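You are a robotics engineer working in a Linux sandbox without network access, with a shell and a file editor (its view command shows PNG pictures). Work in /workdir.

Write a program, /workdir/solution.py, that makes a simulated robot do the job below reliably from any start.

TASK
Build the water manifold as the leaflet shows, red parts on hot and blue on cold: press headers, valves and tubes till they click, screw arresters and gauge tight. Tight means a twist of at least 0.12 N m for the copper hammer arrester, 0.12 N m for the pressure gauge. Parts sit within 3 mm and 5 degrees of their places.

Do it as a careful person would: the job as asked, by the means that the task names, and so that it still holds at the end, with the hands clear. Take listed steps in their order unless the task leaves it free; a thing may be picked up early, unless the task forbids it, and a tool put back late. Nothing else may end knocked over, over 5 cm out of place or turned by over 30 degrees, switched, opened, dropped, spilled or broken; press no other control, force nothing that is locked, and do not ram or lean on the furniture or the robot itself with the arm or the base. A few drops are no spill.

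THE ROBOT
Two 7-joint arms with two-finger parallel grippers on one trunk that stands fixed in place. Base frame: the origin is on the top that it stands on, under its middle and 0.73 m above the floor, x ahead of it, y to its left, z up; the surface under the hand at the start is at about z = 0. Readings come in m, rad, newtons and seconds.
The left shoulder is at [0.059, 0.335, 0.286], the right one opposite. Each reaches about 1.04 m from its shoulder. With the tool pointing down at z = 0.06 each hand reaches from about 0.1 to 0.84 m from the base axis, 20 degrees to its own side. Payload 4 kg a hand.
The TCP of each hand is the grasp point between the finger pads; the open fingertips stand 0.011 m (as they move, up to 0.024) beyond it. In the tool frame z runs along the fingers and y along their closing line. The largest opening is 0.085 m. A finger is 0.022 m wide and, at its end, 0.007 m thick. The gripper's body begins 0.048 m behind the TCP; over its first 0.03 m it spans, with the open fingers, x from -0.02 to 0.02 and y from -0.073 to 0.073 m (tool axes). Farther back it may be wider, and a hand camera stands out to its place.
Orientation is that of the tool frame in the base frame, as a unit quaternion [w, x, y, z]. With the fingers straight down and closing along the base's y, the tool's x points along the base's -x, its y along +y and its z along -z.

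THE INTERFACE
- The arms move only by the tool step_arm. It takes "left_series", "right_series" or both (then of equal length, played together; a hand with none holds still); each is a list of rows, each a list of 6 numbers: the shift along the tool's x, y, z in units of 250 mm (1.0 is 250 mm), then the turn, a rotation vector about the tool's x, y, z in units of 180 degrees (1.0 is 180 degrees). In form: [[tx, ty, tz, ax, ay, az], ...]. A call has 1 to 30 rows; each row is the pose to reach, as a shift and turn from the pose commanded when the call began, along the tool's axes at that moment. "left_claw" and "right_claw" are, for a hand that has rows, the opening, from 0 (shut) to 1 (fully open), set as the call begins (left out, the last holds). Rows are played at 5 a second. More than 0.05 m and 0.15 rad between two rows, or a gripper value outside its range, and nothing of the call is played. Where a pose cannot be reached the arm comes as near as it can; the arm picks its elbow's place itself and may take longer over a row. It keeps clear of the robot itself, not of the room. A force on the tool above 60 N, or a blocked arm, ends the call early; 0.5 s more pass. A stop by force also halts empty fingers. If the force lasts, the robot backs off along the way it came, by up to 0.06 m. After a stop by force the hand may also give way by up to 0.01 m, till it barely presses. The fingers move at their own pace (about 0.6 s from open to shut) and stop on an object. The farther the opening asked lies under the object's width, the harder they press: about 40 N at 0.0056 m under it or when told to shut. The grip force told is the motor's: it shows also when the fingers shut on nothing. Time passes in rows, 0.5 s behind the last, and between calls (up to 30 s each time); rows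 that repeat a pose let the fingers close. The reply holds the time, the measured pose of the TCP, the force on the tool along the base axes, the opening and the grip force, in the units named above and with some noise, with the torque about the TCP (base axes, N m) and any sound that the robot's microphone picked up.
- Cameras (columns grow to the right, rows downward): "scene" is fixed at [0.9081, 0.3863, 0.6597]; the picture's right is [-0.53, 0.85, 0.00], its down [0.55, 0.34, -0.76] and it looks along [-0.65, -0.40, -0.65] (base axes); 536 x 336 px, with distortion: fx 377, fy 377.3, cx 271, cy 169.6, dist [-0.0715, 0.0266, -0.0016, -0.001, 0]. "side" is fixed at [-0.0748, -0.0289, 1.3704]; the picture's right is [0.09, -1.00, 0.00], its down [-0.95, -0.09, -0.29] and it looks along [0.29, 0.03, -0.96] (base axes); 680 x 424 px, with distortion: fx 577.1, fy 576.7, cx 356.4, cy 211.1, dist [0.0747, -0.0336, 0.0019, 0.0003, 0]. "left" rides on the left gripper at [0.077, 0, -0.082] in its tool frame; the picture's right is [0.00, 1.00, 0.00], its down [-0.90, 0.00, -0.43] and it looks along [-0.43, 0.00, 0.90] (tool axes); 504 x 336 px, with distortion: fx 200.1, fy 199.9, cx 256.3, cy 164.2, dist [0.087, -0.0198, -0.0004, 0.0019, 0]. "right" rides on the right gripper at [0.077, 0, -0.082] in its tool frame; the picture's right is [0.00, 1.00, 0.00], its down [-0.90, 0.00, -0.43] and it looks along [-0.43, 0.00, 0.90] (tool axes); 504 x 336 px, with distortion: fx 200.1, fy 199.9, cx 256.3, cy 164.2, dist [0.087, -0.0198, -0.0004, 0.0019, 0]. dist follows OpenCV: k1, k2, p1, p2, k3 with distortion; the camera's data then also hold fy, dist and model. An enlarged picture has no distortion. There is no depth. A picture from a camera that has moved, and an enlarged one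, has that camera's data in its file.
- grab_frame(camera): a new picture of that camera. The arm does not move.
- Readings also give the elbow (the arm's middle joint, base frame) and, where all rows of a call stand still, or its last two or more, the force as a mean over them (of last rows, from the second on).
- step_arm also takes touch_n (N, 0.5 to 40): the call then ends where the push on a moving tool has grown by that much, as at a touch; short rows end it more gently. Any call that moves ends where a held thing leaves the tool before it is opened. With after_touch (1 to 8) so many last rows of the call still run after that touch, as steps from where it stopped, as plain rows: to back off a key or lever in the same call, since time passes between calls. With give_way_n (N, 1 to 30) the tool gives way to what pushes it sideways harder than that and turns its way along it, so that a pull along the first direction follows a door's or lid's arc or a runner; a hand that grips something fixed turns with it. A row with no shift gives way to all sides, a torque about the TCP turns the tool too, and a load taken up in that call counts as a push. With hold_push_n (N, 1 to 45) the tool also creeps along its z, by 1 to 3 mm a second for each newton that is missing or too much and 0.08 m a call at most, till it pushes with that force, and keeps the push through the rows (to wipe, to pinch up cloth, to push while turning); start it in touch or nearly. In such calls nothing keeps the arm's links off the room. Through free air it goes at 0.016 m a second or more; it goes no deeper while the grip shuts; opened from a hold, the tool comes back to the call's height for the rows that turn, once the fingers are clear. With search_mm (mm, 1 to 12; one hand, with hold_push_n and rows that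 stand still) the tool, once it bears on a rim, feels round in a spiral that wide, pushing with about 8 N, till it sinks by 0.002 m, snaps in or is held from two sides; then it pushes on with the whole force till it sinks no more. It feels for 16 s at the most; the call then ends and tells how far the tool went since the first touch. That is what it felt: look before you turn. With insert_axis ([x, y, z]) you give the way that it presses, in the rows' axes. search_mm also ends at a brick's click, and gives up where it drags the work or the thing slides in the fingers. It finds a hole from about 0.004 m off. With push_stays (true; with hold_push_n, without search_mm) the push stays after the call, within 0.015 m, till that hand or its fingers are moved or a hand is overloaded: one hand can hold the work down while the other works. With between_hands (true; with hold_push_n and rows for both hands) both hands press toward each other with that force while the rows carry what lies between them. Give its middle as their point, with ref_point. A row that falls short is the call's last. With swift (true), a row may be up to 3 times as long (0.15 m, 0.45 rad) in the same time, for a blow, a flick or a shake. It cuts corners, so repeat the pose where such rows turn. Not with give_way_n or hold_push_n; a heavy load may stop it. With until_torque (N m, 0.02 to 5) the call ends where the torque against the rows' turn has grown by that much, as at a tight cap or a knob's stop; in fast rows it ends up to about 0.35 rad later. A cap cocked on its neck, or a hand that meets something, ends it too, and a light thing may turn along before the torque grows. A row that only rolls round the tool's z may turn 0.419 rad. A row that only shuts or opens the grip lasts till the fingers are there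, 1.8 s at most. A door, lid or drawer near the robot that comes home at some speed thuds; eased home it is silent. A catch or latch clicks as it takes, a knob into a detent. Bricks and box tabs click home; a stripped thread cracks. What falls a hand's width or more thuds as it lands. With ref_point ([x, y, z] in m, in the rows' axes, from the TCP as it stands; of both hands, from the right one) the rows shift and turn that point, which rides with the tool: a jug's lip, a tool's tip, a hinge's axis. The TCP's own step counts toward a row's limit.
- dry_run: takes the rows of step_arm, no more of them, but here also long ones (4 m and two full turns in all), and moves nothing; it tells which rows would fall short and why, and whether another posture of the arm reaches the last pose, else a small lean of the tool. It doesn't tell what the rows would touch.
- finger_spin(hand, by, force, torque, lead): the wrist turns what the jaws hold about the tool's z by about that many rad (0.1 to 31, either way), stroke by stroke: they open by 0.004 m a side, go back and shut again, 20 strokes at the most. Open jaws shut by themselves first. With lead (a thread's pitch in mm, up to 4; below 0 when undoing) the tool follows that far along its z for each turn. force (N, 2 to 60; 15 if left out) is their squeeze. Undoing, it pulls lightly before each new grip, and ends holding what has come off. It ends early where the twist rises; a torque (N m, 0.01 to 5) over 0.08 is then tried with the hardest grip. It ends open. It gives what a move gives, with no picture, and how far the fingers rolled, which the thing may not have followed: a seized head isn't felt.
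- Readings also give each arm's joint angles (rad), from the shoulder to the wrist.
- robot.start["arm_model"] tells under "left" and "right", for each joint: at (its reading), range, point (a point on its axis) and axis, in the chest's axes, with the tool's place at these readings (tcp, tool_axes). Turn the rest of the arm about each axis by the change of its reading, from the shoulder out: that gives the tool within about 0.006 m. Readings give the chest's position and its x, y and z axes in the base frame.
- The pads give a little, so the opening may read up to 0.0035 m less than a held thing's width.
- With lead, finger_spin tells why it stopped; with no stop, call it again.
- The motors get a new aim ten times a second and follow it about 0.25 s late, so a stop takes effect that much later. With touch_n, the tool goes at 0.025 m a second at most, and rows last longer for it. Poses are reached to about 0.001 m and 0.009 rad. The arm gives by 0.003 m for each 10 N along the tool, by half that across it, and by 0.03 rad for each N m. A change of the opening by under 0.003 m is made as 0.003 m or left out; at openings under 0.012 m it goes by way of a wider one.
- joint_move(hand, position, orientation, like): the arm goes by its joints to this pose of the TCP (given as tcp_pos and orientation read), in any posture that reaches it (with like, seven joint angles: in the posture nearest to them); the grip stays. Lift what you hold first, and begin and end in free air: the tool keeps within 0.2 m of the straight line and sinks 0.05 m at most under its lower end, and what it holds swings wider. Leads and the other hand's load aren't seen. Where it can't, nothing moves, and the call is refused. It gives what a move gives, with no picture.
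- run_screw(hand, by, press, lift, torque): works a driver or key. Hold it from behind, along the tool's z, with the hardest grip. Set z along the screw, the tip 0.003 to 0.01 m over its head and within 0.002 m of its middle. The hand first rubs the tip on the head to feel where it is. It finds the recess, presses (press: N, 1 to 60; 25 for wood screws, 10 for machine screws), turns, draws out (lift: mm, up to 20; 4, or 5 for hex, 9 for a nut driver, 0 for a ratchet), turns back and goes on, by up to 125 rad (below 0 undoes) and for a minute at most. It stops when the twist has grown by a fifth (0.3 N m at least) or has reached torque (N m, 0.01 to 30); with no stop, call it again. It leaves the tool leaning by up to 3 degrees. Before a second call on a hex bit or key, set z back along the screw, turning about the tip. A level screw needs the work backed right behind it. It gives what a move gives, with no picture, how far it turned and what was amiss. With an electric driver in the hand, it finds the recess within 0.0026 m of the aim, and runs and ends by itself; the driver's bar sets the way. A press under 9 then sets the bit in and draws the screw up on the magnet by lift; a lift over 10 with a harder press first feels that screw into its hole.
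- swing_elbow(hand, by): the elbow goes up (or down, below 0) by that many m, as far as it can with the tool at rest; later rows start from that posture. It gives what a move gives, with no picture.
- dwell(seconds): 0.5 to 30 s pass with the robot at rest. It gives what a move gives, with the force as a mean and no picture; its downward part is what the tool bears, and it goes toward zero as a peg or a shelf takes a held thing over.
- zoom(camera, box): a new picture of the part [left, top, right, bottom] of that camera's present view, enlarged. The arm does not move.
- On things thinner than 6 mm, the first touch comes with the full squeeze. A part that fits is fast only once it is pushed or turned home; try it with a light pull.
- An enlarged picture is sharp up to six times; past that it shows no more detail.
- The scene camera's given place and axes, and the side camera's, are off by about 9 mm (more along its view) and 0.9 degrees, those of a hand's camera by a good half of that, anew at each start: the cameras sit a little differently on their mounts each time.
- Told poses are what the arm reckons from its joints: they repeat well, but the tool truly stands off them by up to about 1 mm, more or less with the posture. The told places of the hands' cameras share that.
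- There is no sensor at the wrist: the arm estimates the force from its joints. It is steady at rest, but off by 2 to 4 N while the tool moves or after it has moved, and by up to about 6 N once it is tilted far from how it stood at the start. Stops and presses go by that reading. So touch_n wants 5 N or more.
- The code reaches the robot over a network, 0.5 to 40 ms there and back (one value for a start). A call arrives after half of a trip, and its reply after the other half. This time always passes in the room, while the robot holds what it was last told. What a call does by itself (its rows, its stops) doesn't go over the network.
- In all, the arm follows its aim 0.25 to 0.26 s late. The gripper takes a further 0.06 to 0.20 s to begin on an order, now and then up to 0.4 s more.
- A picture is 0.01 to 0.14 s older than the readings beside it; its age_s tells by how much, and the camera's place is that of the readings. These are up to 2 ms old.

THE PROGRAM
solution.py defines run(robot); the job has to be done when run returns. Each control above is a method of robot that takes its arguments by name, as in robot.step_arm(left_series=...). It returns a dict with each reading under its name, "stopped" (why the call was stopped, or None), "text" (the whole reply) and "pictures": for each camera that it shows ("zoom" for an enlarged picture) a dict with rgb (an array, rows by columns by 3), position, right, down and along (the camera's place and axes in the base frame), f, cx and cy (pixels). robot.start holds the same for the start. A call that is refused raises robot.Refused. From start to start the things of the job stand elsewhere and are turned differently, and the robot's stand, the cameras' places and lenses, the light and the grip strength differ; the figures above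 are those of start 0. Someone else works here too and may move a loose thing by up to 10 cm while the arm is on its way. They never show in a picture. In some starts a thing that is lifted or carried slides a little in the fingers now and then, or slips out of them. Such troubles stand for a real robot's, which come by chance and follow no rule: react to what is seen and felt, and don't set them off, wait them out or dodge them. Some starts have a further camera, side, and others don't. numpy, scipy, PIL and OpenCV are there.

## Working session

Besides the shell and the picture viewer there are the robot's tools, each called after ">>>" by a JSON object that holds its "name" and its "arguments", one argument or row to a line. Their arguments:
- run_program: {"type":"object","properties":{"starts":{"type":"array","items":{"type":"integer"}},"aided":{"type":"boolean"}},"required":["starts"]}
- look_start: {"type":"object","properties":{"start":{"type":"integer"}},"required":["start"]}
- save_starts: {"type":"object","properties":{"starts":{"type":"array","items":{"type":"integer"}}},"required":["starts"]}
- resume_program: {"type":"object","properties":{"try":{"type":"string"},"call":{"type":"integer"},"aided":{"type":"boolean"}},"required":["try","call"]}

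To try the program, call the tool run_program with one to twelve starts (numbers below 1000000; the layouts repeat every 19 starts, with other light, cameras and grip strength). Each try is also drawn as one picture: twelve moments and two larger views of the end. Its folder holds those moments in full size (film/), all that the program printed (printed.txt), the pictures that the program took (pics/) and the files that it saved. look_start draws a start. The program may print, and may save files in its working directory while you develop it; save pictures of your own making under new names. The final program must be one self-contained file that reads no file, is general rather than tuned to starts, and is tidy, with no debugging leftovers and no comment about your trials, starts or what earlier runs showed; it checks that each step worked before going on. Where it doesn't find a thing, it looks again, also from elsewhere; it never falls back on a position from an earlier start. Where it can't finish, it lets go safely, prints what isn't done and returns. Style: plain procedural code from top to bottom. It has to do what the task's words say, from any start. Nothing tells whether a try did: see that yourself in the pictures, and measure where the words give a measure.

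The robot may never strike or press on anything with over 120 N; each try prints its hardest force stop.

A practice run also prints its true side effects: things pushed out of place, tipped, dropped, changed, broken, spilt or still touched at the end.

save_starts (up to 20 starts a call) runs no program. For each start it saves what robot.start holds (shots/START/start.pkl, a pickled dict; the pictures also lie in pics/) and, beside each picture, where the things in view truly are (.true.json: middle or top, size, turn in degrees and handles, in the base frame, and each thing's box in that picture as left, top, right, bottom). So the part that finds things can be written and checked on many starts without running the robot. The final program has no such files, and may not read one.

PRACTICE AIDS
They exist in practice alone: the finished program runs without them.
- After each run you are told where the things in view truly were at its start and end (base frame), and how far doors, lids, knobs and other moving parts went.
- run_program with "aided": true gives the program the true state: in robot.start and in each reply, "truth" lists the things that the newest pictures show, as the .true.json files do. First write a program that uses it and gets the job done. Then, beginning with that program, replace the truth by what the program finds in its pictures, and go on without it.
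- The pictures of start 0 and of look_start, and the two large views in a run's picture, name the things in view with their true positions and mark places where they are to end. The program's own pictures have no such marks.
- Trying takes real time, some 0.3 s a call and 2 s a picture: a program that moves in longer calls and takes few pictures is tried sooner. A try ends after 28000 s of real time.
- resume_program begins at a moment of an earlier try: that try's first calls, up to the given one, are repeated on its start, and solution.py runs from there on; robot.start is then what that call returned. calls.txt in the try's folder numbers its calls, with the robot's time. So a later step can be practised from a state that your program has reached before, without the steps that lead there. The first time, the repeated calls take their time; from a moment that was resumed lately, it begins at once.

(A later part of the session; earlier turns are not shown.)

>>> {"name": "run_program", "arguments": {
  "starts": [5069,5072,5066,5067,5026,5027,5030,5032,5033,5035,5088,5091]
}}

```text
start 5069: the program ran to its end; ended at 1612 s after 578 calls; force stops 0; side effects: none; picture: runs/029_start5069/film.png
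truly, at the start (base frame, m): hot water header middle [0.407, 0.577, 0.015], turned -88.0 degrees; cold water header middle [0.487, 0.407, 0.026], turned -88.0 degrees; copper hammer arrester middle [0.477, 0.676, 0.014], turned -105.0 degrees; copper hammer arrester middle [0.347, 0.234, 0.014], turned -170.0 degrees; pressure gauge middle [0.1, 0.111, 0.024], turned 56.0 degrees; blue handled valve middle [0.143, 0.32, 0.011], turned 165.0 degrees; blue handled valve middle [0.096, 0.221, 0.011], turned -110.0 degrees; blue handled valve middle [0.464, 0.12, 0.011], turned -141.0 degrees; red handled valve middle [0.126, 0.479, 0.011], turned 20.0 degrees; red handled valve middle [0.172, 0.585, 0.011], turned 72.0 degrees; red handled valve middle [0.097, 0.691, 0.011], turned 25.0 degrees; red tube middle [0.24, 0.742, 0.051], turned -90.0 degrees; red tube middle [0.3, 0.742, 0.051], turned -90.0 degrees; red tube middle [0.36, 0.742, 0.051], turned -90.0 degrees; blue tube middle [0.24, 0.112, 0.051], turned -90.0 degrees; blue tube middle [0.3, 0.112, 0.051], turned -90.0 degrees
truly, at the end (base frame, m): hot water header middle [0.242, 0.427, 0.044], turned -90.0 degrees; cold water header middle [0.328, 0.427, 0.044], turned -90.0 degrees; copper hammer arrester middle [0.242, 0.345, 0.102], turned -150.0 degrees; copper hammer arrester middle [0.328, 0.372, 0.102], turned -149.0 degrees; pressure gauge middle [0.328, 0.317, 0.076], turned -41.0 degrees; blue handled valve middle [0.322, 0.427, 0.082], turned -91.0 degrees; blue handled valve middle [0.322, 0.482, 0.082], turned -89.0 degrees; blue handled valve middle [0.322, 0.537, 0.082], turned -91.0 degrees; red handled valve middle [0.236, 0.454, 0.082], turned -89.0 degrees; red handled valve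 middle [0.236, 0.399, 0.082], turned -86.0 degrees; red handled valve middle [0.236, 0.509, 0.082], turned -89.0 degrees; red tube middle [0.242, 0.4, 0.139], turned -60.0 degrees; red tube middle [0.242, 0.455, 0.139], turned -180.0 degrees; red tube middle [0.242, 0.51, 0.139], turned -60.0 degrees; blue tube middle [0.328, 0.537, 0.139], turned 30.0 degrees; blue tube middle [0.328, 0.482, 0.139], turned -91.0 degrees
The manifold is built.

start 5072: the program ran to its end; ended at 1451 s after 585 calls; force stops 0; side effects: none; picture: runs/029_start5072/film.png
truly, at the start (base frame, m): hot water header middle [0.383, 0.43, 0.026], turned -90.0 degrees; cold water header middle [0.467, 0.426, 0.026], turned -94.0 degrees; copper hammer arrester middle [0.077, 0.62, 0.014], turned -78.0 degrees; copper hammer arrester middle [0.3, 0.178, 0.014], turned 175.0 degrees; pressure gauge middle [0.485, 0.087, 0.024], turned -130.0 degrees; blue handled valve middle [0.182, 0.318, 0.011], turned -13.0 degrees; blue handled valve middle [0.234, 0.048, 0.011], turned -179.0 degrees; blue handled valve middle [0.43, 0.227, 0.011], turned -78.0 degrees; red handled valve middle [0.117, 0.504, 0.011], turned 21.0 degrees; red handled valve middle [0.181, 0.389, 0.011], turned -11.0 degrees; red handled valve middle [0.389, 0.612, 0.011], turned 152.0 degrees; red tube middle [0.24, 0.742, 0.051], turned -90.0 degrees; red tube middle [0.3, 0.742, 0.051], turned -90.0 degrees; red tube middle [0.36, 0.742, 0.051], turned -90.0 degrees; blue tube middle [0.24, 0.112, 0.051], turned -90.0 degrees; blue tube middle [0.3, 0.112, 0.051], turned -90.0 degrees
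truly, at the end (base frame, m): hot water header middle [0.242, 0.427, 0.044], turned -90.0 degrees; cold water header middle [0.328, 0.427, 0.044], turned -90.0 degrees; copper hammer arrester middle [0.242, 0.344, 0.102], turned -149.0 degrees; copper hammer arrester middle [0.328, 0.372, 0.102], turned 93.0 degrees; pressure gauge middle [0.328, 0.317, 0.076], turned -124.0 degrees; blue handled valve middle [0.322, 0.427, 0.082], turned -89.0 degrees; blue handled valve middle [0.322, 0.537, 0.082], turned -91.0 degrees; blue handled valve middle [0.322, 0.482, 0.082], turned -91.0 degrees; red handled valve middle [0.236, 0.509, 0.082], turned -90.0 degrees; red handled valve middle [0.236, 0.399, 0.082], turned -90.0 degrees; red handled valve middle [0.236, 0.455, 0.082], turned -91.0 degrees; red tube middle [0.242, 0.399, 0.139], turned -60.0 degrees; red tube middle [0.242, 0.454, 0.139], turned -151.0 degrees; red tube middle [0.242, 0.509, 0.139], turned -91.0 degrees; blue tube middle [0.328, 0.537, 0.139], turned 30.0 degrees; blue tube middle [0.328, 0.427, 0.139], turned 0.0 degrees
Trying again: the blue valve slipped in the fingers
The manifold is built.

start 5066: the program ran to its end; ended at 1449 s after 570 calls; force stops 0; side effects: none; picture: runs/029_start5066/film.png
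truly, at the start (base frame, m): hot water header middle [0.423, 0.171, 0.026], turned -92.0 degrees; cold water header middle [0.482, 0.216, 0.026], turned -92.0 degrees; copper hammer arrester middle [0.167, 0.416, 0.014], turned -7.0 degrees; copper hammer arrester middle [0.43, -0.047, 0.014], turned 105.0 degrees; pressure gauge middle [0.489, -0.151, 0.024], turned 155.0 degrees; blue handled valve middle [0.119, -0.049, 0.011], turned 117.0 degrees; blue handled valve middle [0.146, 0.19, 0.011], turned 109.0 degrees; blue handled valve middle [0.526, -0.057, 0.011], turned -2.0 degrees; red handled valve middle [0.321, 0.483, 0.011], turned 100.0 degrees; red handled valve middle [0.426, 0.437, 0.011], turned -44.0 degrees; red handled valve middle [0.521, 0.495, 0.011], turned 166.0 degrees; red tube middle [0.24, 0.542, 0.051], turned -90.0 degrees; red tube middle [0.3, 0.542, 0.051], turned -90.0 degrees; red tube middle [0.36, 0.542, 0.051], turned -90.0 degrees; blue tube middle [0.24, -0.088, 0.051], turned -90.0 degrees; blue tube middle [0.3, -0.088, 0.051], turned -90.0 degrees
truly, at the end (base frame, m): hot water header middle [0.242, 0.227, 0.044], turned -90.0 degrees; cold water header middle [0.328, 0.227, 0.044], turned -90.0 degrees; copper hammer arrester middle [0.242, 0.144, 0.102], turned -139.0 degrees; copper hammer arrester middle [0.328, 0.172, 0.102], turned 122.0 degrees; pressure gauge middle [0.328, 0.117, 0.076], turned -174.0 degrees; blue handled valve middle [0.322, 0.337, 0.082], turned -90.0 degrees; blue handled valve middle [0.322, 0.227, 0.082], turned -90.0 degrees; blue handled valve middle [0.322, 0.282, 0.082], turned -89.0 degrees; red handled valve middle [0.236, 0.199, 0.082], turned -90.0 degrees; red handled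 valve middle [0.236, 0.254, 0.082], turned -90.0 degrees; red handled valve middle [0.235, 0.309, 0.082], turned -90.0 degrees; red tube middle [0.242, 0.199, 0.139], turned -150.0 degrees; red tube middle [0.242, 0.254, 0.139], turned -90.0 degrees; red tube middle [0.242, 0.309, 0.139], turned -150.0 degrees; blue tube middle [0.328, 0.337, 0.139], turned -30.0 degrees; blue tube middle [0.328, 0.227, 0.139], turned -30.0 degrees
The manifold is built.

start 5067: the program ran to its end; ended at 1719 s after 656 calls; force stops 0; side effects: none; picture: runs/029_start5067/film.png
truly, at the start (base frame, m): hot water header middle [0.394, 0.057, 0.015], turned 86.0 degrees; cold water header middle [0.471, 0.227, 0.026], turned -90.0 degrees; copper hammer arrester middle [0.402, 0.385, 0.014], turned 88.0 degrees; copper hammer arrester middle [0.183, 0.12, 0.014], turned -80.0 degrees; pressure gauge middle [0.464, -0.155, 0.024], turned 11.0 degrees; blue handled valve middle [0.303, -0.004, 0.011], turned -66.0 degrees; blue handled valve middle [0.172, -0.152, 0.011], turned -52.0 degrees; blue handled valve middle [0.354, -0.161, 0.011], turned 7.0 degrees; red handled valve middle [0.167, 0.32, 0.011], turned -19.0 degrees; red handled valve middle [0.457, 0.422, 0.011], turned 168.0 degrees; red handled valve middle [0.1, 0.505, 0.011], turned 18.0 degrees; red tube middle [0.24, 0.542, 0.051], turned -90.0 degrees; red tube middle [0.3, 0.542, 0.051], turned -90.0 degrees; red tube middle [0.36, 0.542, 0.051], turned -90.0 degrees; blue tube middle [0.24, -0.088, 0.051], turned -90.0 degrees; blue tube middle [0.3, -0.088, 0.051], turned -90.0 degrees
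truly, at the end (base frame, m): hot water header middle [0.242, 0.227, 0.044], turned -90.0 degrees; cold water header middle [0.328, 0.227, 0.044], turned -90.0 degrees; copper hammer arrester middle [0.242, 0.144, 0.102], turned -145.0 degrees; copper hammer arrester middle [0.328, 0.172, 0.102], turned -35.0 degrees; pressure gauge middle [0.328, 0.117, 0.076], turned 47.0 degrees; blue handled valve middle [0.322, 0.227, 0.082], turned -89.0 degrees; blue handled valve middle [0.322, 0.337, 0.082], turned -89.0 degrees; blue handled valve middle [0.322, 0.282, 0.082], turned -91.0 degrees; red handled valve middle [0.236, 0.2, 0.082], turned -91.0 degrees; red handled valve middle [0.236, 0.254, 0.082], turned -90.0 degrees; red handled valve middle [0.235, 0.309, 0.082], turned -89.0 degrees; red tube middle [0.242, 0.199, 0.139], turned -121.0 degrees; red tube middle [0.242, 0.254, 0.139], turned -91.0 degrees; red tube middle [0.242, 0.309, 0.139], turned -168.0 degrees; blue tube middle [0.328, 0.337, 0.139], turned 18.0 degrees; blue tube middle [0.328, 0.227, 0.139], turned -103.0 degrees
Trying again: the red header slipped in the fingers
Trying again: the left arm was stopped on its way: stopped (left hand): the held thing left the tool; the commanded pose is now the measured one
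The manifold is built.

start 5026: the program ran to its end; ended at 1935 s after 790 calls; force stops 0; side effects: none; picture: runs/029_start5026/film.png
truly, at the start (base frame, m): hot water header middle [0.396, 0.007, 0.026], turned -84.0 degrees; cold water header middle [0.461, 0.029, 0.026], turned -92.0 degrees; copper hammer arrester middle [0.177, 0.22, 0.014], turned -19.0 degrees; copper hammer arrester middle [0.07, -0.216, 0.014], turned 44.0 degrees; pressure gauge middle [0.224, -0.37, 0.024], turned -146.0 degrees; blue handled valve middle [0.545, -0.311, 0.011], turned 135.0 degrees; blue handled valve middle [0.342, -0.175, 0.011], turned -110.0 degrees; blue handled valve middle [0.162, -0.097, 0.011], turned 139.0 degrees; red handled valve middle [0.183, 0.34, 0.011], turned 46.0 degrees; red handled valve middle [0.404, 0.239, 0.011], turned 122.0 degrees; red handled valve middle [0.514, 0.33, 0.011], turned -111.0 degrees; red tube middle [0.24, 0.342, 0.051], turned -90.0 degrees; red tube middle [0.3, 0.342, 0.051], turned -90.0 degrees; red tube middle [0.36, 0.342, 0.051], turned -90.0 degrees; blue tube middle [0.24, -0.288, 0.051], turned -90.0 degrees; blue tube middle [0.3, -0.288, 0.051], turned -90.0 degrees
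truly, at the end (base frame, m): hot water header middle [0.242, 0.027, 0.044], turned -90.0 degrees; cold water header middle [0.328, 0.027, 0.044], turned -90.0 degrees; copper hammer arrester middle [0.328, -0.028, 0.102], turned 148.0 degrees; copper hammer arrester middle [0.242, -0.055, 0.102], turned 145.0 degrees; pressure gauge middle [0.328, -0.083, 0.076], turned 168.0 degrees; blue handled valve middle [0.322, 0.137, 0.082], turned -90.0 degrees; blue handled valve middle [0.322, 0.027, 0.082], turned -89.0 degrees; blue handled valve middle [0.322, 0.082, 0.082], turned -89.0 degrees; red handled valve middle [0.236, 0.055, 0.082], turned -91.0 degrees; red handled valve middle [0.236, -0.001, 0.082], turned -89.0 degrees; red handled valve middle [0.235, 0.11, 0.082], turned -91.0 degrees; red tube middle [0.242, 0.0, 0.139], turned -62.0 degrees; red tube middle [0.242, 0.055, 0.139], turned 175.0 degrees; red tube middle [0.242, 0.11, 0.139], turned -146.0 degrees; blue tube middle [0.328, 0.137, 0.139], turned -29.0 degrees; blue tube middle [0.328, 0.027, 0.139], turned -119.0 degrees
Trying again: the gauge slipped in the fingers
Trying again: the left arm was stopped on its way: stopped (left hand): the held thing left the tool; the commanded pose is now the measured one
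Trying again: the red valve slipped in the fingers
Trying again: the left arm was stopped on its way: stopped (left hand): the held thing left the tool; the commanded pose is now the measured one
Trying again: the left arm was stopped on its way: stopped (left hand): the held thing left the tool; the commanded pose is now the measured one
Trying again: the left arm was stopped on its way: stopped (left hand): the held thing left the tool; the commanded pose is now the measured one
The manifold is built.

start 5027: the program ran to its end; ended at 1594 s after 613 calls; force stops 0; side effects: none; picture: runs/029_start5027/film.png
truly, at the start (base frame, m): hot water header middle [0.401, 0.01, 0.015], turned 87.0 degrees; cold water header middle [0.476, 0.01, 0.026], turned -92.0 degrees; copper hammer arrester middle [0.479, 0.262, 0.014], turned 16.0 degrees; copper hammer arrester middle [0.36, -0.36, 0.014], turned -28.0 degrees; pressure gauge middle [0.442, -0.282, 0.024], turned 23.0 degrees; blue handled valve middle [0.564, -0.254, 0.011], turned -161.0 degrees; blue handled valve middle [0.167, 0.014, 0.011], turned -147.0 degrees; blue handled valve middle [0.464, -0.19, 0.011], turned 79.0 degrees; red handled valve middle [0.18, 0.142, 0.011], turned -16.0 degrees; red handled valve middle [0.357, 0.221, 0.011], turned -41.0 degrees; red handled valve middle [0.205, 0.258, 0.011], turned -153.0 degrees; red tube middle [0.24, 0.342, 0.051], turned -90.0 degrees; red tube middle [0.3, 0.342, 0.051], turned -90.0 degrees; red tube middle [0.36, 0.342, 0.051], turned -90.0 degrees; blue tube middle [0.24, -0.288, 0.051], turned -90.0 degrees; blue tube middle [0.3, -0.288, 0.051], turned -90.0 degrees
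truly, at the end (base frame, m): hot water header middle [0.242, 0.027, 0.044], turned -90.0 degrees; cold water header middle [0.328, 0.027, 0.044], turned -90.0 degrees; copper hammer arrester middle [0.328, -0.028, 0.102], turned -89.0 degrees; copper hammer arrester middle [0.242, -0.056, 0.102], turned 33.0 degrees; pressure gauge middle [0.328, -0.083, 0.076], turned 66.0 degrees; blue handled valve middle [0.322, 0.137, 0.082], turned -91.0 degrees; blue handled valve middle [0.322, 0.027, 0.082], turned -91.0 degrees; blue handled valve middle [0.322, 0.082, 0.082], turned -91.0 degrees; red handled valve middle [0.236, -0.001, 0.082], turned -89.0 degrees; red handled valve middle [0.236, 0.11, 0.082], turned -91.0 degrees; red handled valve middle [0.236, 0.054, 0.082], turned -90.0 degrees; red tube middle [0.242, -0.001, 0.139], turned -90.0 degrees; red tube middle [0.242, 0.054, 0.139], turned -179.0 degrees; red tube middle [0.242, 0.109, 0.139], turned -120.0 degrees; blue tube middle [0.328, 0.137, 0.139], turned 0.0 degrees; blue tube middle [0.328, 0.027, 0.139], turned -120.0 degrees
Trying again: the left hand met something on its way
The manifold is built.

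start 5030: the program ran to its end; ended at 1609 s after 627 calls; force stops 0; side effects: none; picture: runs/029_start5030/film.png
truly, at the start (base frame, m): hot water header middle [0.385, 0.011, 0.026], turned -90.0 degrees; cold water header middle [0.47, 0.075, 0.026], turned -88.0 degrees; copper hammer arrester middle [0.48, 0.298, 0.014], turned -154.0 degrees; copper hammer arrester middle [0.441, -0.141, 0.014], turned 98.0 degrees; pressure gauge middle [0.611, -0.278, 0.024], turned 17.0 degrees; blue handled valve middle [0.112, -0.144, 0.011], turned -10.0 degrees; blue handled valve middle [0.314, -0.369, 0.011], turned -156.0 degrees; blue handled valve middle [0.237, -0.189, 0.011], turned -17.0 degrees; red handled valve middle [0.162, 0.157, 0.011], turned 122.0 degrees; red handled valve middle [0.267, 0.229, 0.011], turned -155.0 degrees; red handled valve middle [0.161, 0.291, 0.011], turned -165.0 degrees; red tube middle [0.24, 0.342, 0.051], turned -90.0 degrees; red tube middle [0.3, 0.342, 0.051], turned -90.0 degrees; red tube middle [0.36, 0.342, 0.051], turned -90.0 degrees; blue tube middle [0.24, -0.288, 0.051], turned -90.0 degrees; blue tube middle [0.3, -0.288, 0.051], turned -90.0 degrees
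truly, at the end (base frame, m): hot water header middle [0.242, 0.027, 0.044], turned -90.0 degrees; cold water header middle [0.328, 0.027, 0.044], turned -90.0 degrees; copper hammer arrester middle [0.242, -0.056, 0.102], turned -148.0 degrees; copper hammer arrester middle [0.328, -0.028, 0.102], turned 122.0 degrees; pressure gauge middle [0.328, -0.083, 0.076], turned 45.0 degrees; blue handled valve middle [0.322, 0.082, 0.082], turned -90.0 degrees; blue handled valve middle [0.321, 0.137, 0.082], turned -90.0 degrees; blue handled valve middle [0.322, 0.027, 0.082], turned -89.0 degrees; red handled valve middle [0.236, -0.001, 0.082], turned -89.0 degrees; red handled valve middle [0.236, 0.054, 0.082], turned -89.0 degrees; red handled valve middle [0.236, 0.109, 0.082], turned -89.0 degrees; red tube middle [0.242, -0.001, 0.139], turned -90.0 degrees; red tube middle [0.242, 0.054, 0.139], turned -179.0 degrees; red tube middle [0.242, 0.109, 0.139], turned -120.0 degrees; blue tube middle [0.328, 0.137, 0.139], turned -109.0 degrees; blue tube middle [0.328, 0.027, 0.139], turned -120.0 degrees
Trying again: the left arm was stopped on its way: stopped (left hand): the held thing left the tool; the commanded pose is now the measured one
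Trying again: the blue valve slipped in the fingers
The manifold is built.

start 5032: the program ran to its end; ended at 1650 s after 666 calls; force stops 0; side effects: none; picture: runs/029_start5032/film.png
truly, at the start (base frame, m): hot water header middle [0.409, 0.083, 0.026], turned -94.0 degrees; cold water header middle [0.484, 0.106, 0.026], turned -93.0 degrees; copper hammer arrester middle [0.482, 0.335, 0.014], turned 80.0 degrees; copper hammer arrester middle [0.526, -0.168, 0.014], turned 89.0 degrees; pressure gauge middle [0.41, -0.255, 0.024], turned 55.0 degrees; blue handled valve middle [0.182, -0.203, 0.011], turned 6.0 degrees; blue handled valve middle [0.205, -0.302, 0.011], turned -171.0 degrees; blue handled valve middle [0.4, -0.119, 0.011], turned -36.0 degrees; red handled valve middle [0.406, 0.387, 0.011], turned -73.0 degrees; red handled valve middle [0.164, 0.272, 0.011], turned -145.0 degrees; red handled valve middle [0.394, 0.255, 0.011], turned -159.0 degrees; red tube middle [0.24, 0.442, 0.051], turned -90.0 degrees; red tube middle [0.3, 0.442, 0.051], turned -90.0 degrees; red tube middle [0.36, 0.442, 0.051], turned -90.0 degrees; blue tube middle [0.24, -0.188, 0.051], turned -90.0 degrees; blue tube middle [0.3, -0.188, 0.051], turned -90.0 degrees
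truly, at the end (base frame, m): hot water header middle [0.242, 0.127, 0.044], turned -90.0 degrees; cold water header middle [0.328, 0.127, 0.044], turned -90.0 degrees; copper hammer arrester middle [0.328, 0.072, 0.102], turned 31.0 degrees; copper hammer arrester middle [0.242, 0.045, 0.102], turned 121.0 degrees; pressure gauge middle [0.328, 0.017, 0.076], turned 61.0 degrees; blue handled valve middle [0.322, 0.182, 0.082], turned -90.0 degrees; blue handled valve middle [0.322, 0.237, 0.082], turned -90.0 degrees; blue handled valve middle [0.322, 0.127, 0.082], turned -90.0 degrees; red handled valve middle [0.236, 0.209, 0.082], turned -90.0 degrees; red handled valve middle [0.236, 0.099, 0.082], turned -90.0 degrees; red handled valve middle [0.236, 0.154, 0.082], turned -90.0 degrees; red tube middle [0.242, 0.1, 0.139], turned -90.0 degrees; red tube middle [0.242, 0.155, 0.139], turned -150.0 degrees; red tube middle [0.242, 0.21, 0.139], turned -61.0 degrees; blue tube middle [0.328, 0.237, 0.139], turned -41.0 degrees; blue tube middle [0.328, 0.127, 0.139], turned -61.0 degrees
Trying again: the right arm was stopped on its way: stopped (right hand): the held thing left the tool; the commanded pose is now the measured one
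Trying again: the left arm was stopped on its way: stopped (left hand): the held thing left the tool; the commanded pose is now the measured one
The manifold is built.

start 5033: the program ran to its end; ended at 1740 s after 703 calls; force stops 0; side effects: none; picture: runs/029_start5033/film.png
truly, at the start (base frame, m): hot water header middle [0.409, 0.049, 0.026], turned -89.0 degrees; cold water header middle [0.469, 0.099, 0.026], turned -94.0 degrees; copper hammer arrester middle [0.538, 0.319, 0.014], turned 10.0 degrees; copper hammer arrester middle [0.133, -0.186, 0.014], turned 47.0 degrees; pressure gauge middle [0.397, -0.351, 0.024], turned -14.0 degrees; blue handled valve middle [0.436, -0.259, 0.011], turned 161.0 degrees; blue handled valve middle [0.256, -0.226, 0.011], turned 7.0 degrees; blue handled valve middle [0.325, -0.165, 0.011], turned 139.0 degrees; red handled valve middle [0.23, 0.24, 0.011], turned 32.0 degrees; red handled valve middle [0.007, 0.159, 0.011], turned 129.0 degrees; red handled valve middle [0.183, 0.147, 0.011], turned 7.0 degrees; red tube middle [0.24, 0.342, 0.051], turned -90.0 degrees; red tube middle [0.3, 0.342, 0.051], turned -90.0 degrees; red tube middle [0.36, 0.342, 0.051], turned -90.0 degrees; blue tube middle [0.24, -0.288, 0.051], turned -90.0 degrees; blue tube middle [0.3, -0.288, 0.051], turned -90.0 degrees
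truly, at the end (base frame, m): hot water header middle [0.242, 0.027, 0.044], turned -90.0 degrees; cold water header middle [0.328, 0.027, 0.044], turned -90.0 degrees; copper hammer arrester middle [0.242, -0.056, 0.102], turned 6.0 degrees; copper hammer arrester middle [0.328, -0.028, 0.102], turned -33.0 degrees; pressure gauge middle [0.328, -0.083, 0.076], turned 73.0 degrees; blue handled valve middle [0.322, 0.137, 0.082], turned -90.0 degrees; blue handled valve middle [0.322, 0.082, 0.082], turned -90.0 degrees; blue handled valve middle [0.322, 0.027, 0.082], turned -91.0 degrees; red handled valve middle [0.236, 0.054, 0.082], turned -90.0 degrees; red handled valve middle [0.236, 0.109, 0.082], turned -89.0 degrees; red handled valve middle [0.236, -0.001, 0.082], turned -89.0 degrees; red tube middle [0.242, -0.001, 0.139], turned -91.0 degrees; red tube middle [0.102, 0.297, 0.008], turned -39.0 degrees; red tube middle [0.242, 0.054, 0.139], turned -120.0 degrees; blue tube middle [0.328, 0.137, 0.139], turned 0.0 degrees; blue tube middle [0.328, 0.027, 0.139], turned -13.0 degrees
Trying again: the left arm was stopped on its way: stopped (left hand): the held thing left the tool; the commanded pose is now the measured one
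Trying again: the left arm was stopped on its way: stopped (left hand): the held thing left the tool; the commanded pose is now the measured one
Stopped: no red tube can be taken
Not done: red tube 3

start 5035: the program ran to its end; ended at 1393 s after 540 calls; force stops 0; side effects: none; picture: runs/029_start5035/film.png
truly, at the start (base frame, m): hot water header middle [0.403, 0.028, 0.026], turned -85.0 degrees; cold water header middle [0.464, -0.006, 0.026], turned -91.0 degrees; copper hammer arrester middle [0.442, 0.195, 0.014], turned 163.0 degrees; copper hammer arrester middle [0.459, -0.339, 0.014], turned 33.0 degrees; pressure gauge middle [0.466, -0.203, 0.024], turned -47.0 degrees; blue handled valve middle [0.147, -0.115, 0.011], turned 0.0 degrees; blue handled valve middle [0.302, -0.165, 0.012], turned 56.0 degrees; blue handled valve middle [0.324, -0.369, 0.011], turned -10.0 degrees; red handled valve middle [0.127, 0.04, 0.011], turned 13.0 degrees; red handled valve middle [0.341, 0.262, 0.011], turned 71.0 degrees; red handled valve middle [0.497, 0.296, 0.011], turned -77.0 degrees; red tube middle [0.24, 0.342, 0.051], turned -90.0 degrees; red tube middle [0.3, 0.342, 0.051], turned -90.0 degrees; red tube middle [0.36, 0.342, 0.051], turned -90.0 degrees; blue tube middle [0.24, -0.288, 0.051], turned -90.0 degrees; blue tube middle [0.3, -0.288, 0.051], turned -90.0 degrees
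truly, at the end (base frame, m): hot water header middle [0.242, 0.027, 0.044], turned -90.0 degrees; cold water header middle [0.328, 0.027, 0.044], turned -90.0 degrees; copper hammer arrester middle [0.328, -0.028, 0.102], turned -120.0 degrees; copper hammer arrester middle [0.242, -0.055, 0.102], turned 121.0 degrees; pressure gauge middle [0.328, -0.083, 0.076], turned -84.0 degrees; blue handled valve middle [0.322, 0.082, 0.082], turned -89.0 degrees; blue handled valve middle [0.322, 0.027, 0.082], turned -90.0 degrees; blue handled valve middle [0.321, 0.137, 0.082], turned -90.0 degrees; red handled valve middle [0.236, -0.001, 0.082], turned -90.0 degrees; red handled valve middle [0.236, 0.054, 0.082], turned -89.0 degrees; red handled valve middle [0.236, 0.109, 0.082], turned -89.0 degrees; red tube middle [0.242, 0.0, 0.139], turned -31.0 degrees; red tube middle [0.242, 0.055, 0.139], turned 180.0 degrees; red tube middle [0.242, 0.11, 0.139], turned 180.0 degrees; blue tube middle [0.328, 0.137, 0.139], turned -31.0 degrees; blue tube middle [0.328, 0.082, 0.139], turned -91.0 degrees
The manifold is built.

start 5088: the program ran to its end; ended at 1773 s after 712 calls; force stops 0; side effects: none; picture: runs/029_start5088/film.png
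truly, at the start (base frame, m): hot water header middle [0.407, 0.577, 0.015], turned -88.0 degrees; cold water header middle [0.487, 0.407, 0.026], turned -88.0 degrees; copper hammer arrester middle [0.477, 0.676, 0.014], turned -105.0 degrees; copper hammer arrester middle [0.347, 0.234, 0.014], turned -170.0 degrees; pressure gauge middle [0.1, 0.111, 0.024], turned 56.0 degrees; blue handled valve middle [0.143, 0.32, 0.011], turned 165.0 degrees; blue handled valve middle [0.096, 0.221, 0.011], turned -110.0 degrees; blue handled valve middle [0.464, 0.12, 0.011], turned -141.0 degrees; red handled valve middle [0.126, 0.479, 0.011], turned 20.0 degrees; red handled valve middle [0.172, 0.585, 0.011], turned 72.0 degrees; red handled valve middle [0.097, 0.691, 0.011], turned 25.0 degrees; red tube middle [0.24, 0.742, 0.051], turned -90.0 degrees; red tube middle [0.3, 0.742, 0.051], turned -90.0 degrees; red tube middle [0.36, 0.742, 0.051], turned -90.0 degrees; blue tube middle [0.24, 0.112, 0.051], turned -90.0 degrees; blue tube middle [0.3, 0.112, 0.051], turned -90.0 degrees
truly, at the end (base frame, m): hot water header middle [0.242, 0.427, 0.044], turned -90.0 degrees; cold water header middle [0.328, 0.427, 0.044], turned -90.0 degrees; copper hammer arrester middle [0.242, 0.344, 0.102], turned 1.0 degrees; copper hammer arrester middle [0.328, 0.372, 0.102], turned -89.0 degrees; pressure gauge middle [0.328, 0.317, 0.076], turned 5.0 degrees; blue handled valve middle [0.322, 0.427, 0.082], turned -90.0 degrees; blue handled valve middle [0.322, 0.482, 0.082], turned -90.0 degrees; blue handled valve middle [0.322, 0.537, 0.082], turned -91.0 degrees; red handled valve middle [0.236, 0.454, 0.082], turned -90.0 degrees; red handled valve middle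 [0.236, 0.399, 0.082], turned -86.0 degrees; red handled valve middle [0.236, 0.509, 0.082], turned -90.0 degrees; red tube middle [0.242, 0.399, 0.139], turned 180.0 degrees; red tube middle [0.242, 0.454, 0.139], turned -120.0 degrees; red tube middle [0.242, 0.509, 0.139], turned -120.0 degrees; blue tube middle [0.328, 0.537, 0.139], turned -1.0 degrees; blue tube middle [0.328, 0.427, 0.139], turned -60.0 degrees
Trying again: the left arm was stopped on its way: stopped (left hand): the held thing left the tool; the commanded pose is now the measured one
Trying again: the fingers met something beside the blue valve
Trying again: the fingers met something beside the blue valve
Trying again: the fingers met something beside the blue valve
Trying again: the fingers met something beside the blue valve
Trying again: the fingers met something beside the blue valve
Trying again: the fingers met something beside the blue valve
Trying again: the fingers met something beside the blue valve
Trying again: the fingers met something beside the blue valve
The manifold is built.

start 5091: the program ran to its end; ended at 1719 s after 700 calls; force stops 0; side effects: none; picture: runs/029_start5091/film.png
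truly, at the start (base frame, m): hot water header middle [0.383, 0.43, 0.026], turned -90.0 degrees; cold water header middle [0.467, 0.426, 0.026], turned -94.0 degrees; copper hammer arrester middle [0.077, 0.62, 0.014], turned -78.0 degrees; copper hammer arrester middle [0.3, 0.178, 0.014], turned 175.0 degrees; pressure gauge middle [0.485, 0.087, 0.024], turned -130.0 degrees; blue handled valve middle [0.182, 0.318, 0.011], turned -13.0 degrees; blue handled valve middle [0.234, 0.048, 0.011], turned -179.0 degrees; blue handled valve middle [0.43, 0.227, 0.011], turned -78.0 degrees; red handled valve middle [0.117, 0.504, 0.011], turned 21.0 degrees; red handled valve middle [0.181, 0.389, 0.011], turned -11.0 degrees; red handled valve middle [0.389, 0.612, 0.011], turned 152.0 degrees; red tube middle [0.24, 0.742, 0.051], turned -90.0 degrees; red tube middle [0.3, 0.742, 0.051], turned -90.0 degrees; red tube middle [0.36, 0.742, 0.051], turned -90.0 degrees; blue tube middle [0.24, 0.112, 0.051], turned -90.0 degrees; blue tube middle [0.3, 0.112, 0.051], turned -90.0 degrees
truly, at the end (base frame, m): hot water header middle [0.242, 0.427, 0.044], turned -90.0 degrees; cold water header middle [0.328, 0.427, 0.044], turned -90.0 degrees; copper hammer arrester middle [0.242, 0.344, 0.102], turned 1.0 degrees; copper hammer arrester middle [0.328, 0.372, 0.102], turned 93.0 degrees; pressure gauge middle [0.328, 0.317, 0.076], turned -128.0 degrees; blue handled valve middle [0.322, 0.427, 0.082], turned -90.0 degrees; blue handled valve middle [0.321, 0.537, 0.082], turned -90.0 degrees; blue handled valve middle [0.322, 0.482, 0.082], turned -90.0 degrees; red handled valve middle [0.236, 0.4, 0.082], turned -91.0 degrees; red handled valve middle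 [0.236, 0.454, 0.082], turned -90.0 degrees; red handled valve middle [0.236, 0.509, 0.082], turned -90.0 degrees; red tube middle [0.242, 0.399, 0.139], turned -120.0 degrees; red tube middle [0.242, 0.454, 0.139], turned -149.0 degrees; red tube middle [0.242, 0.509, 0.139], turned -59.0 degrees; blue tube middle [0.328, 0.537, 0.139], turned -30.0 degrees; blue tube middle [0.328, 0.427, 0.139], turned -60.0 degrees
Trying again: the blue valve slipped in the fingers
Trying again: the right arm was stopped on its way: stopped (right hand): the held thing left the tool; the commanded pose is now the measured one
Trying again: the blue valve slipped in the fingers
Trying again: the left arm was stopped on its way: stopped (left hand): the held thing left the tool; the commanded pose is now the measured one
Trying again: the red valve slipped in the fingers
The manifold is built.
```

```bash
cd /workdir; cp -r src old/src_029; tail -12 runs/029_start5033/log.txt | cut -c1-200; echo; grep -B8 -A3 "met something" runs/029_start5027/log.txt | cut -c1-200;  grep -B6 -A4 "touch_n': 14.*stopped" runs/029_start5027/trace.txt | cut -c1-200; echo; cut -c1-150 tmp/mc2.txt | awk '{print $1,$2,$3,$4,$5}' | tr '\n' ';'; grep -c FAIL tmp/mc2.txt
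```

```text
 677 1693.3 found red tube 0.909 (73.8 261.7 8.0 | -120.6 90.0 -171.4) [  0.97   0.94 654.  ]
 677 1693.3 sightings [(np.float64(0.91), False, '')]
 677 1693.3 found again red tube False (73.8 261.7 8.0 | -120.6 90.0 -171.4) 
 677 1693.3 move red tube place left 0.234 (360.0 342.5 78.6 | 90.4 -0.0 180.0) -> (242.2 54.8 94.0 | 150.1 0.0 -0.0)
 680 1701.5 measure red tube 0.939 0.569 (-0.4 0.5 -0.0 | -2.9 0.0 0.0) 
 683 1706.5 grip red tube 15.600 
 689 1721.0 hold [0.86 0.8  0.65] (-0.0 0.0 0.0 | 0.0 0.0 -0.0) 
 689 1721.0 seat red valve 0.956 (0.2 1.0 0.0 | 0.0 0.0 -0.0) 
 691 1722.0 line up [0.85 0.92] [0.083 0.009] [-0.058  0.034]
 693 1724.6 touch red tube (0.1 -0.1 1.6 | 0.0 -0.1 -0.1)
 694 1726.5 pressed 30 snap (242.6 54.3 166.7 | 60.1 -0.1 -179.9) [-2.5  6.7 28.7]
 697 1730.5 fastened red tube True 

 184  595.4 seat red header 0.940 (-0.2 0.0 -0.0 | -0.0 0.0 -0.0) 
 186  597.8 touch arrester (-0.5 -0.2 5.6 | -0.1 0.1 -0.2)
 187  662.9 spin None 17.977 (242.0 -55.4 152.6 | 79.6 0.2 -179.9)
 188  686.0 spin the twist at the wrist rose to the torque asked for 0.716 (242.3 -56.1 152.5 | -94.1 -0.1 179.8)
 190  688.0 fastened arrester True 
 190  688.0 move blue valve table left 8.116 (161.0 21.9 25.8 | 122.8 0.0 180.0) -> (457.7 115.8 12.6 | -50.0 17.0 90.0)
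 194  703.6 measure blue valve 0.954 0.853 (-0.3 -0.1 -0.5 | 0.0 0.2 -0.1) 
 197  708.3 grip blue valve 37.800 
 199  717.8 TROUBLE the left hand met something on its way
 210  733.9 found blue valve 0.362 (150.9 63.1 12.6 | 41.1 17.0 90.0) [   0.61    0.59 1008.  ]
 210  733.9 found blue valve 0.742 (154.0 65.4 13.7 | 40.3 -67.3 90.1) [  0.91   0.85 935.  ]
 210  733.9 sightings [(np.float64(0.36), False, ''), (np.float64(0.74), True, '')]

15:7 max 9 moves 37;18:7 max 8 moves 44;12:7 max 9 moves 47;13:7 max 4 moves 38;0:7 max 9 moves 40;1:7 max 7 moves 38;2:7 max 4 moves 30;5:7 max 4 moves 37;6:7 max 7 moves 43;7:7 max 10 moves 45;8:7 max 10 moves 41;9:7 max 7 moves 35;10:7 max 4 moves 41;11:7 max 11 moves 48;14:7 max 11 moves 44;16:7 max 10 moves 45;17:7 max 8 moves 45;15:8 max 6 moves 38;18:8 max 4 moves 37;15:9 max 3 moves 32;0
```

```bash
cd /workdir; grep -B14 -A14 "met something" runs/029_start5088/log.txt | cut -c1-190 | head -90; for s in 5069 5088; do echo; grep -A10 "move red valve place right" runs/029_start$s/log.txt | head -14 | cut -c1-170; done
```

```text
 216  642.0 hold [0.86 0.76 0.55] (0.0 0.0 0.0 | 0.0 -0.0 -0.0) 
 216  642.0 seat red header 0.890 (-0.5 1.0 0.0 | -0.0 0.0 -0.0) 
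 218  644.4 touch arrester (-0.8 0.2 4.9 | -0.1 0.2 -0.0)
 219  707.9 spin None 16.581 (242.2 344.7 150.0 | -140.4 0.9 179.8)
 220  733.3 spin the twist at the wrist rose to the torque asked for 2.182 (241.7 345.0 149.9 | -40.5 0.1 -179.5)
 222  735.3 fastened arrester True 
 222  735.3 move blue valve push left 15.336 (134.9 263.2 31.2 | 62.0 -32.6 -156.0) -> (145.3 307.0 12.7 | 165.4 17.0 90.0)
 226  757.8 measure blue valve 0.962 0.877 (-0.4 -0.1 -0.9 | -0.0 -0.3 0.1) 
 232  764.3 measure blue valve 0.956 0.876 (1.0 0.3 -0.6 | -0.0 -4.3 1.3) 
 232  764.3 move blue valve table left 5.029 (152.6 349.7 26.9 | 71.0 40.0 180.0) -> (435.1 496.7 -0.0 | -160.0 0.0 0.0)
 232  764.3 no room to open [13.253 13.253  9.475  3.028]
 236  777.2 refused left [-1.388  0.005 -0.183  1.545 -0.003  1.592  0.005] [-1.368  0.768 -0.607  2.456  0.176  0.679 -0.648] it found no way there; nothing moved
 237  778.3 refused left [-1.807  0.038 -0.6    1.455  0.017  1.656  0.009] [-1.584  0.845 -0.947  2.441  0.374  0.816 -0.972] it found no way there; nothing moved
 241  784.4 measure blue valve 0.871 0.659 (0.2 0.0 1.5 | -0.0 0.5 -0.2) 
 243  786.0 TROUBLE the fingers met something beside the blue valve
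 243  786.0 move blue valve table left 5.631 (152.6 351.3 26.9 | -108.5 -40.0 -180.0) -> (435.1 496.7 -0.0 | 180.0 0.0 0.0)
 248  803.3 measure blue valve 0.904 0.914 (0.0 0.0 0.1 | 0.0 0.1 -0.0) 
 250  804.8 TROUBLE the fingers met something beside the blue valve
 250  804.8 move blue valve table left 9.643 (152.5 351.4 26.9 | 71.6 40.0 180.0) -> (435.1 496.7 -0.0 | -160.0 0.0 0.0)
 252  810.0 refused left [-1.615  0.853 -0.945  2.381  0.373  0.88   2.202] [-1.418  0.702 -0.657  2.445  0.134  0.759 -0.629] it found no way there; nothing moved
 253  811.2 refused left [-1.652  0.818 -0.984  2.333  0.332  0.963  2.241] [-1.149  0.605 -0.279  2.456 -0.126  0.759 -0.264] it found no way there; nothing moved
 257  823.1 measure blue valve 0.843 0.655 (0.2 0.1 0.5 | -0.0 -0.1 0.0) 
 259  824.7 TROUBLE the fingers met something beside the blue valve
 259  824.7 move blue valve table left 10.123 (152.6 351.9 26.9 | -108.5 -40.0 -180.0) -> (435.1 496.7 -0.0 | 180.0 0.0 0.0)
 264  840.0 measure blue valve 0.918 0.914 (-0.1 -0.0 -0.6 | 0.0 0.1 -0.0) 
 266  841.5 TROUBLE the fingers met something beside the blue valve
 266  841.5 move blue valve table left 13.505 (152.5 351.3 26.9 | 71.6 40.0 180.0) -> (435.1 496.7 -0.0 | -160.0 0.0 0.0)
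 268  846.2 refused left [-1.616  0.846 -0.952  2.383  0.369  0.88   2.205] [-1.381  0.769 -0.609  2.455  0.179  0.682 -0.649] it found no way there; nothing moved
 269  847.4 refused left [-1.657  0.811 -0.993  2.333  0.332  0.967  2.241] [-1.149  0.605 -0.279  2.456 -0.126  0.759 -0.264] it found no way there; nothing moved
 273  859.3 measure blue valve 0.857 0.649 (0.2 0.1 0.5 | -0.0 -0.1 0.0) 
 275  860.9 TROUBLE the fingers met something beside the blue valve
 275  860.9 move blue valve table left 13.945 (152.5 351.9 26.9 | -108.5 -40.0 -180.0) -> (435.1 496.7 -0.0 | 180.0 0.0 0.0)
 280  876.5 measure blue valve 0.904 0.915 (-0.2 -0.1 -0.4 | 0.0 0.1 -0.0) 
 282  878.1 TROUBLE the fingers met something beside the blue valve
 282  878.1 move blue valve table left 17.568 (152.4 351.4 26.9 | 71.6 40.0 180.0) -> (435.1 496.7 -0.0 | -160.0 0.0 0.0)
 284  893.5 refused left [-1.62   0.85  -0.949  2.377  0.367  0.888  2.208] [-1.382  0.769 -0.609  2.455  0.179  0.682 -0.649] it found no way there; nothing moved
 285  894.6 refused left [-1.657  0.815 -0.988  2.33   0.328  0.972  2.245] [-1.15   0.605 -0.28   2.456 -0.126  0.759 -0.264] it found no way there; nothing moved
 289  906.5 measure blue valve 0.847 0.641 (0.1 0.0 0.8 | -0.0 0.0 -0.0) 
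 291  908.1 TROUBLE the fingers met something beside the blue valve
 291  908.1 move blue valve table left 18.436 (152.6 352.2 26.9 | -108.4 -40.0 -180.0) -> (435.1 496.7 -0.0 | 180.0 0.0 0.0)
 296  933.7 measure blue valve 0.909 0.913 (-0.1 -0.0 -0.7 | 0.0 0.0 -0.0) 
 298  935.3 TROUBLE the fingers met something beside the blue valve
 298  935.3 move blue valve push left 19.566 (166.2 392.9 30.4 | -108.4 -35.0 -180.0) -> (133.4 275.2 12.6 | 161.6 17.0 90.0)
 301  951.1 measure blue valve 0.903 0.908 (0.0 0.0 0.0 | 0.0 -0.1 0.0) 
 307  958.3 measure blue valve 0.409 0.708 (-3.9 -1.2 1.4 | -0.1 5.1 -1.5) 
 317  974.4 found blue valve 0.704 (144.7 274.3 12.7 | 173.6 17.0 90.0) [  0.85   0.83 931.  ]
 317  974.4 sightings [(np.float64(0.7), False, '')]
 317  974.4 found again blue valve False (144.7 274.3 12.7 | 173.6 17.0 90.0) 
 317  974.4 move blue valve table left 10.164 (139.1 277.6 25.4 | -96.4 50.0 180.0) -> (440.3 467.2 12.6 | -170.0 17.0 90.0)
 320  987.9 measure blue valve 0.877 0.847 (0.7 0.2 -2.1 | 0.0 0.0 -0.0) 
 323  992.5 grip blue valve 38.400 
 329 1008.4 set down blue valve 0.817
 331 1010.6 move blue valve table left 1.732 (426.2 512.8 25.4 | -80.0 -50.0 -180.0) -> (435.1 496.7 -0.0 | -160.0 0.0 0.0)
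 337 1025.8 measure blue valve 0.923 0.945 (-0.7 -0.2 1.8 | -0.0 1.1 -0.3) 
 340 1030.4 grip blue valve 37.900 
 345 1044.7 set down blue valve 0.921

 353 1200.2 move red valve place right 3.608 (431.7 220.4 44.8 | 130.0 -8.0 180.0) -> (242.6 399.1 52.0 | 179.9 0.0 -0.0)
 361 1219.9 measure red valve 0.885 0.844 (-0.1 -1.2 -0.0 | 0.7 0.0 0.0) 
 364 1225.2 grip red valve 37.900 
 371 1243.4 hold [0.73 0.64 0.52] (-0.0 0.0 0.0 | -0.0 0.0 -0.0) 
 371 1243.4 handle 0 0.534 0.534
 371 1243.4 seat red header 0.953 (-0.9 -0.1 -0.0 | 0.0 -0.0 -0.0) 
 373 1246.5 touch red valve (0.2 -0.2 1.1 | 0.3 0.1 -0.0)
 374 1248.5 pressed 30 snap (234.9 399.2 96.3 | 90.3 -8.8 179.7) [ -3.9 -11.8  27. ]
 382 1259.9 fingertips 2.798
 383 1261.8 pressed 38 snap (241.1 397.5 132.8 | 89.9 -18.0 179.9) [-2.5 -5.9 28.1]
 386 1264.9 fastened red valve True 

 480 1357.8 move red valve place right 3.638 (431.3 221.3 44.8 | 130.0 -8.0 180.0) -> (241.6 400.4 52.0 | 180.0 -0.0 0.0)
 488 1377.4 measure red valve 0.897 0.858 (-0.2 -0.4 -0.0 | 1.1 0.0 0.0) 
 491 1382.6 grip red valve 37.900 
 494 1394.2 refused right [ 1.1    0.531  0.151  0.576 -0.597  0.364  1.032] [ 1.436  1.246  0.977  0.301 -0.97   1.59   0.38 ] it found no way there; nothing moved
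 499 1404.7 hold [0.87 0.75 0.61] (-0.0 -0.0 -0.0 | 0.0 0.0 0.0) 
 499 1404.7 handle 0 0.501 0.501
 499 1404.7 seat red header 0.922 (0.2 -0.8 0.0 | 0.0 0.0 -0.0) 
 501 1408.0 touch red valve (0.1 -0.1 1.3 | -0.2 -0.1 -0.0)
 502 1409.9 pressed 30 snap (235.1 399.7 97.6 | 89.8 -8.9 179.8) [ -4.3 -10.5  26.5]
 510 1421.2 fingertips 3.890
 511 1423.1 pressed 38 snap (242.2 393.7 137.8 | 90.0 -16.7 179.8) [ -6.6 -15.8  36.5]
```

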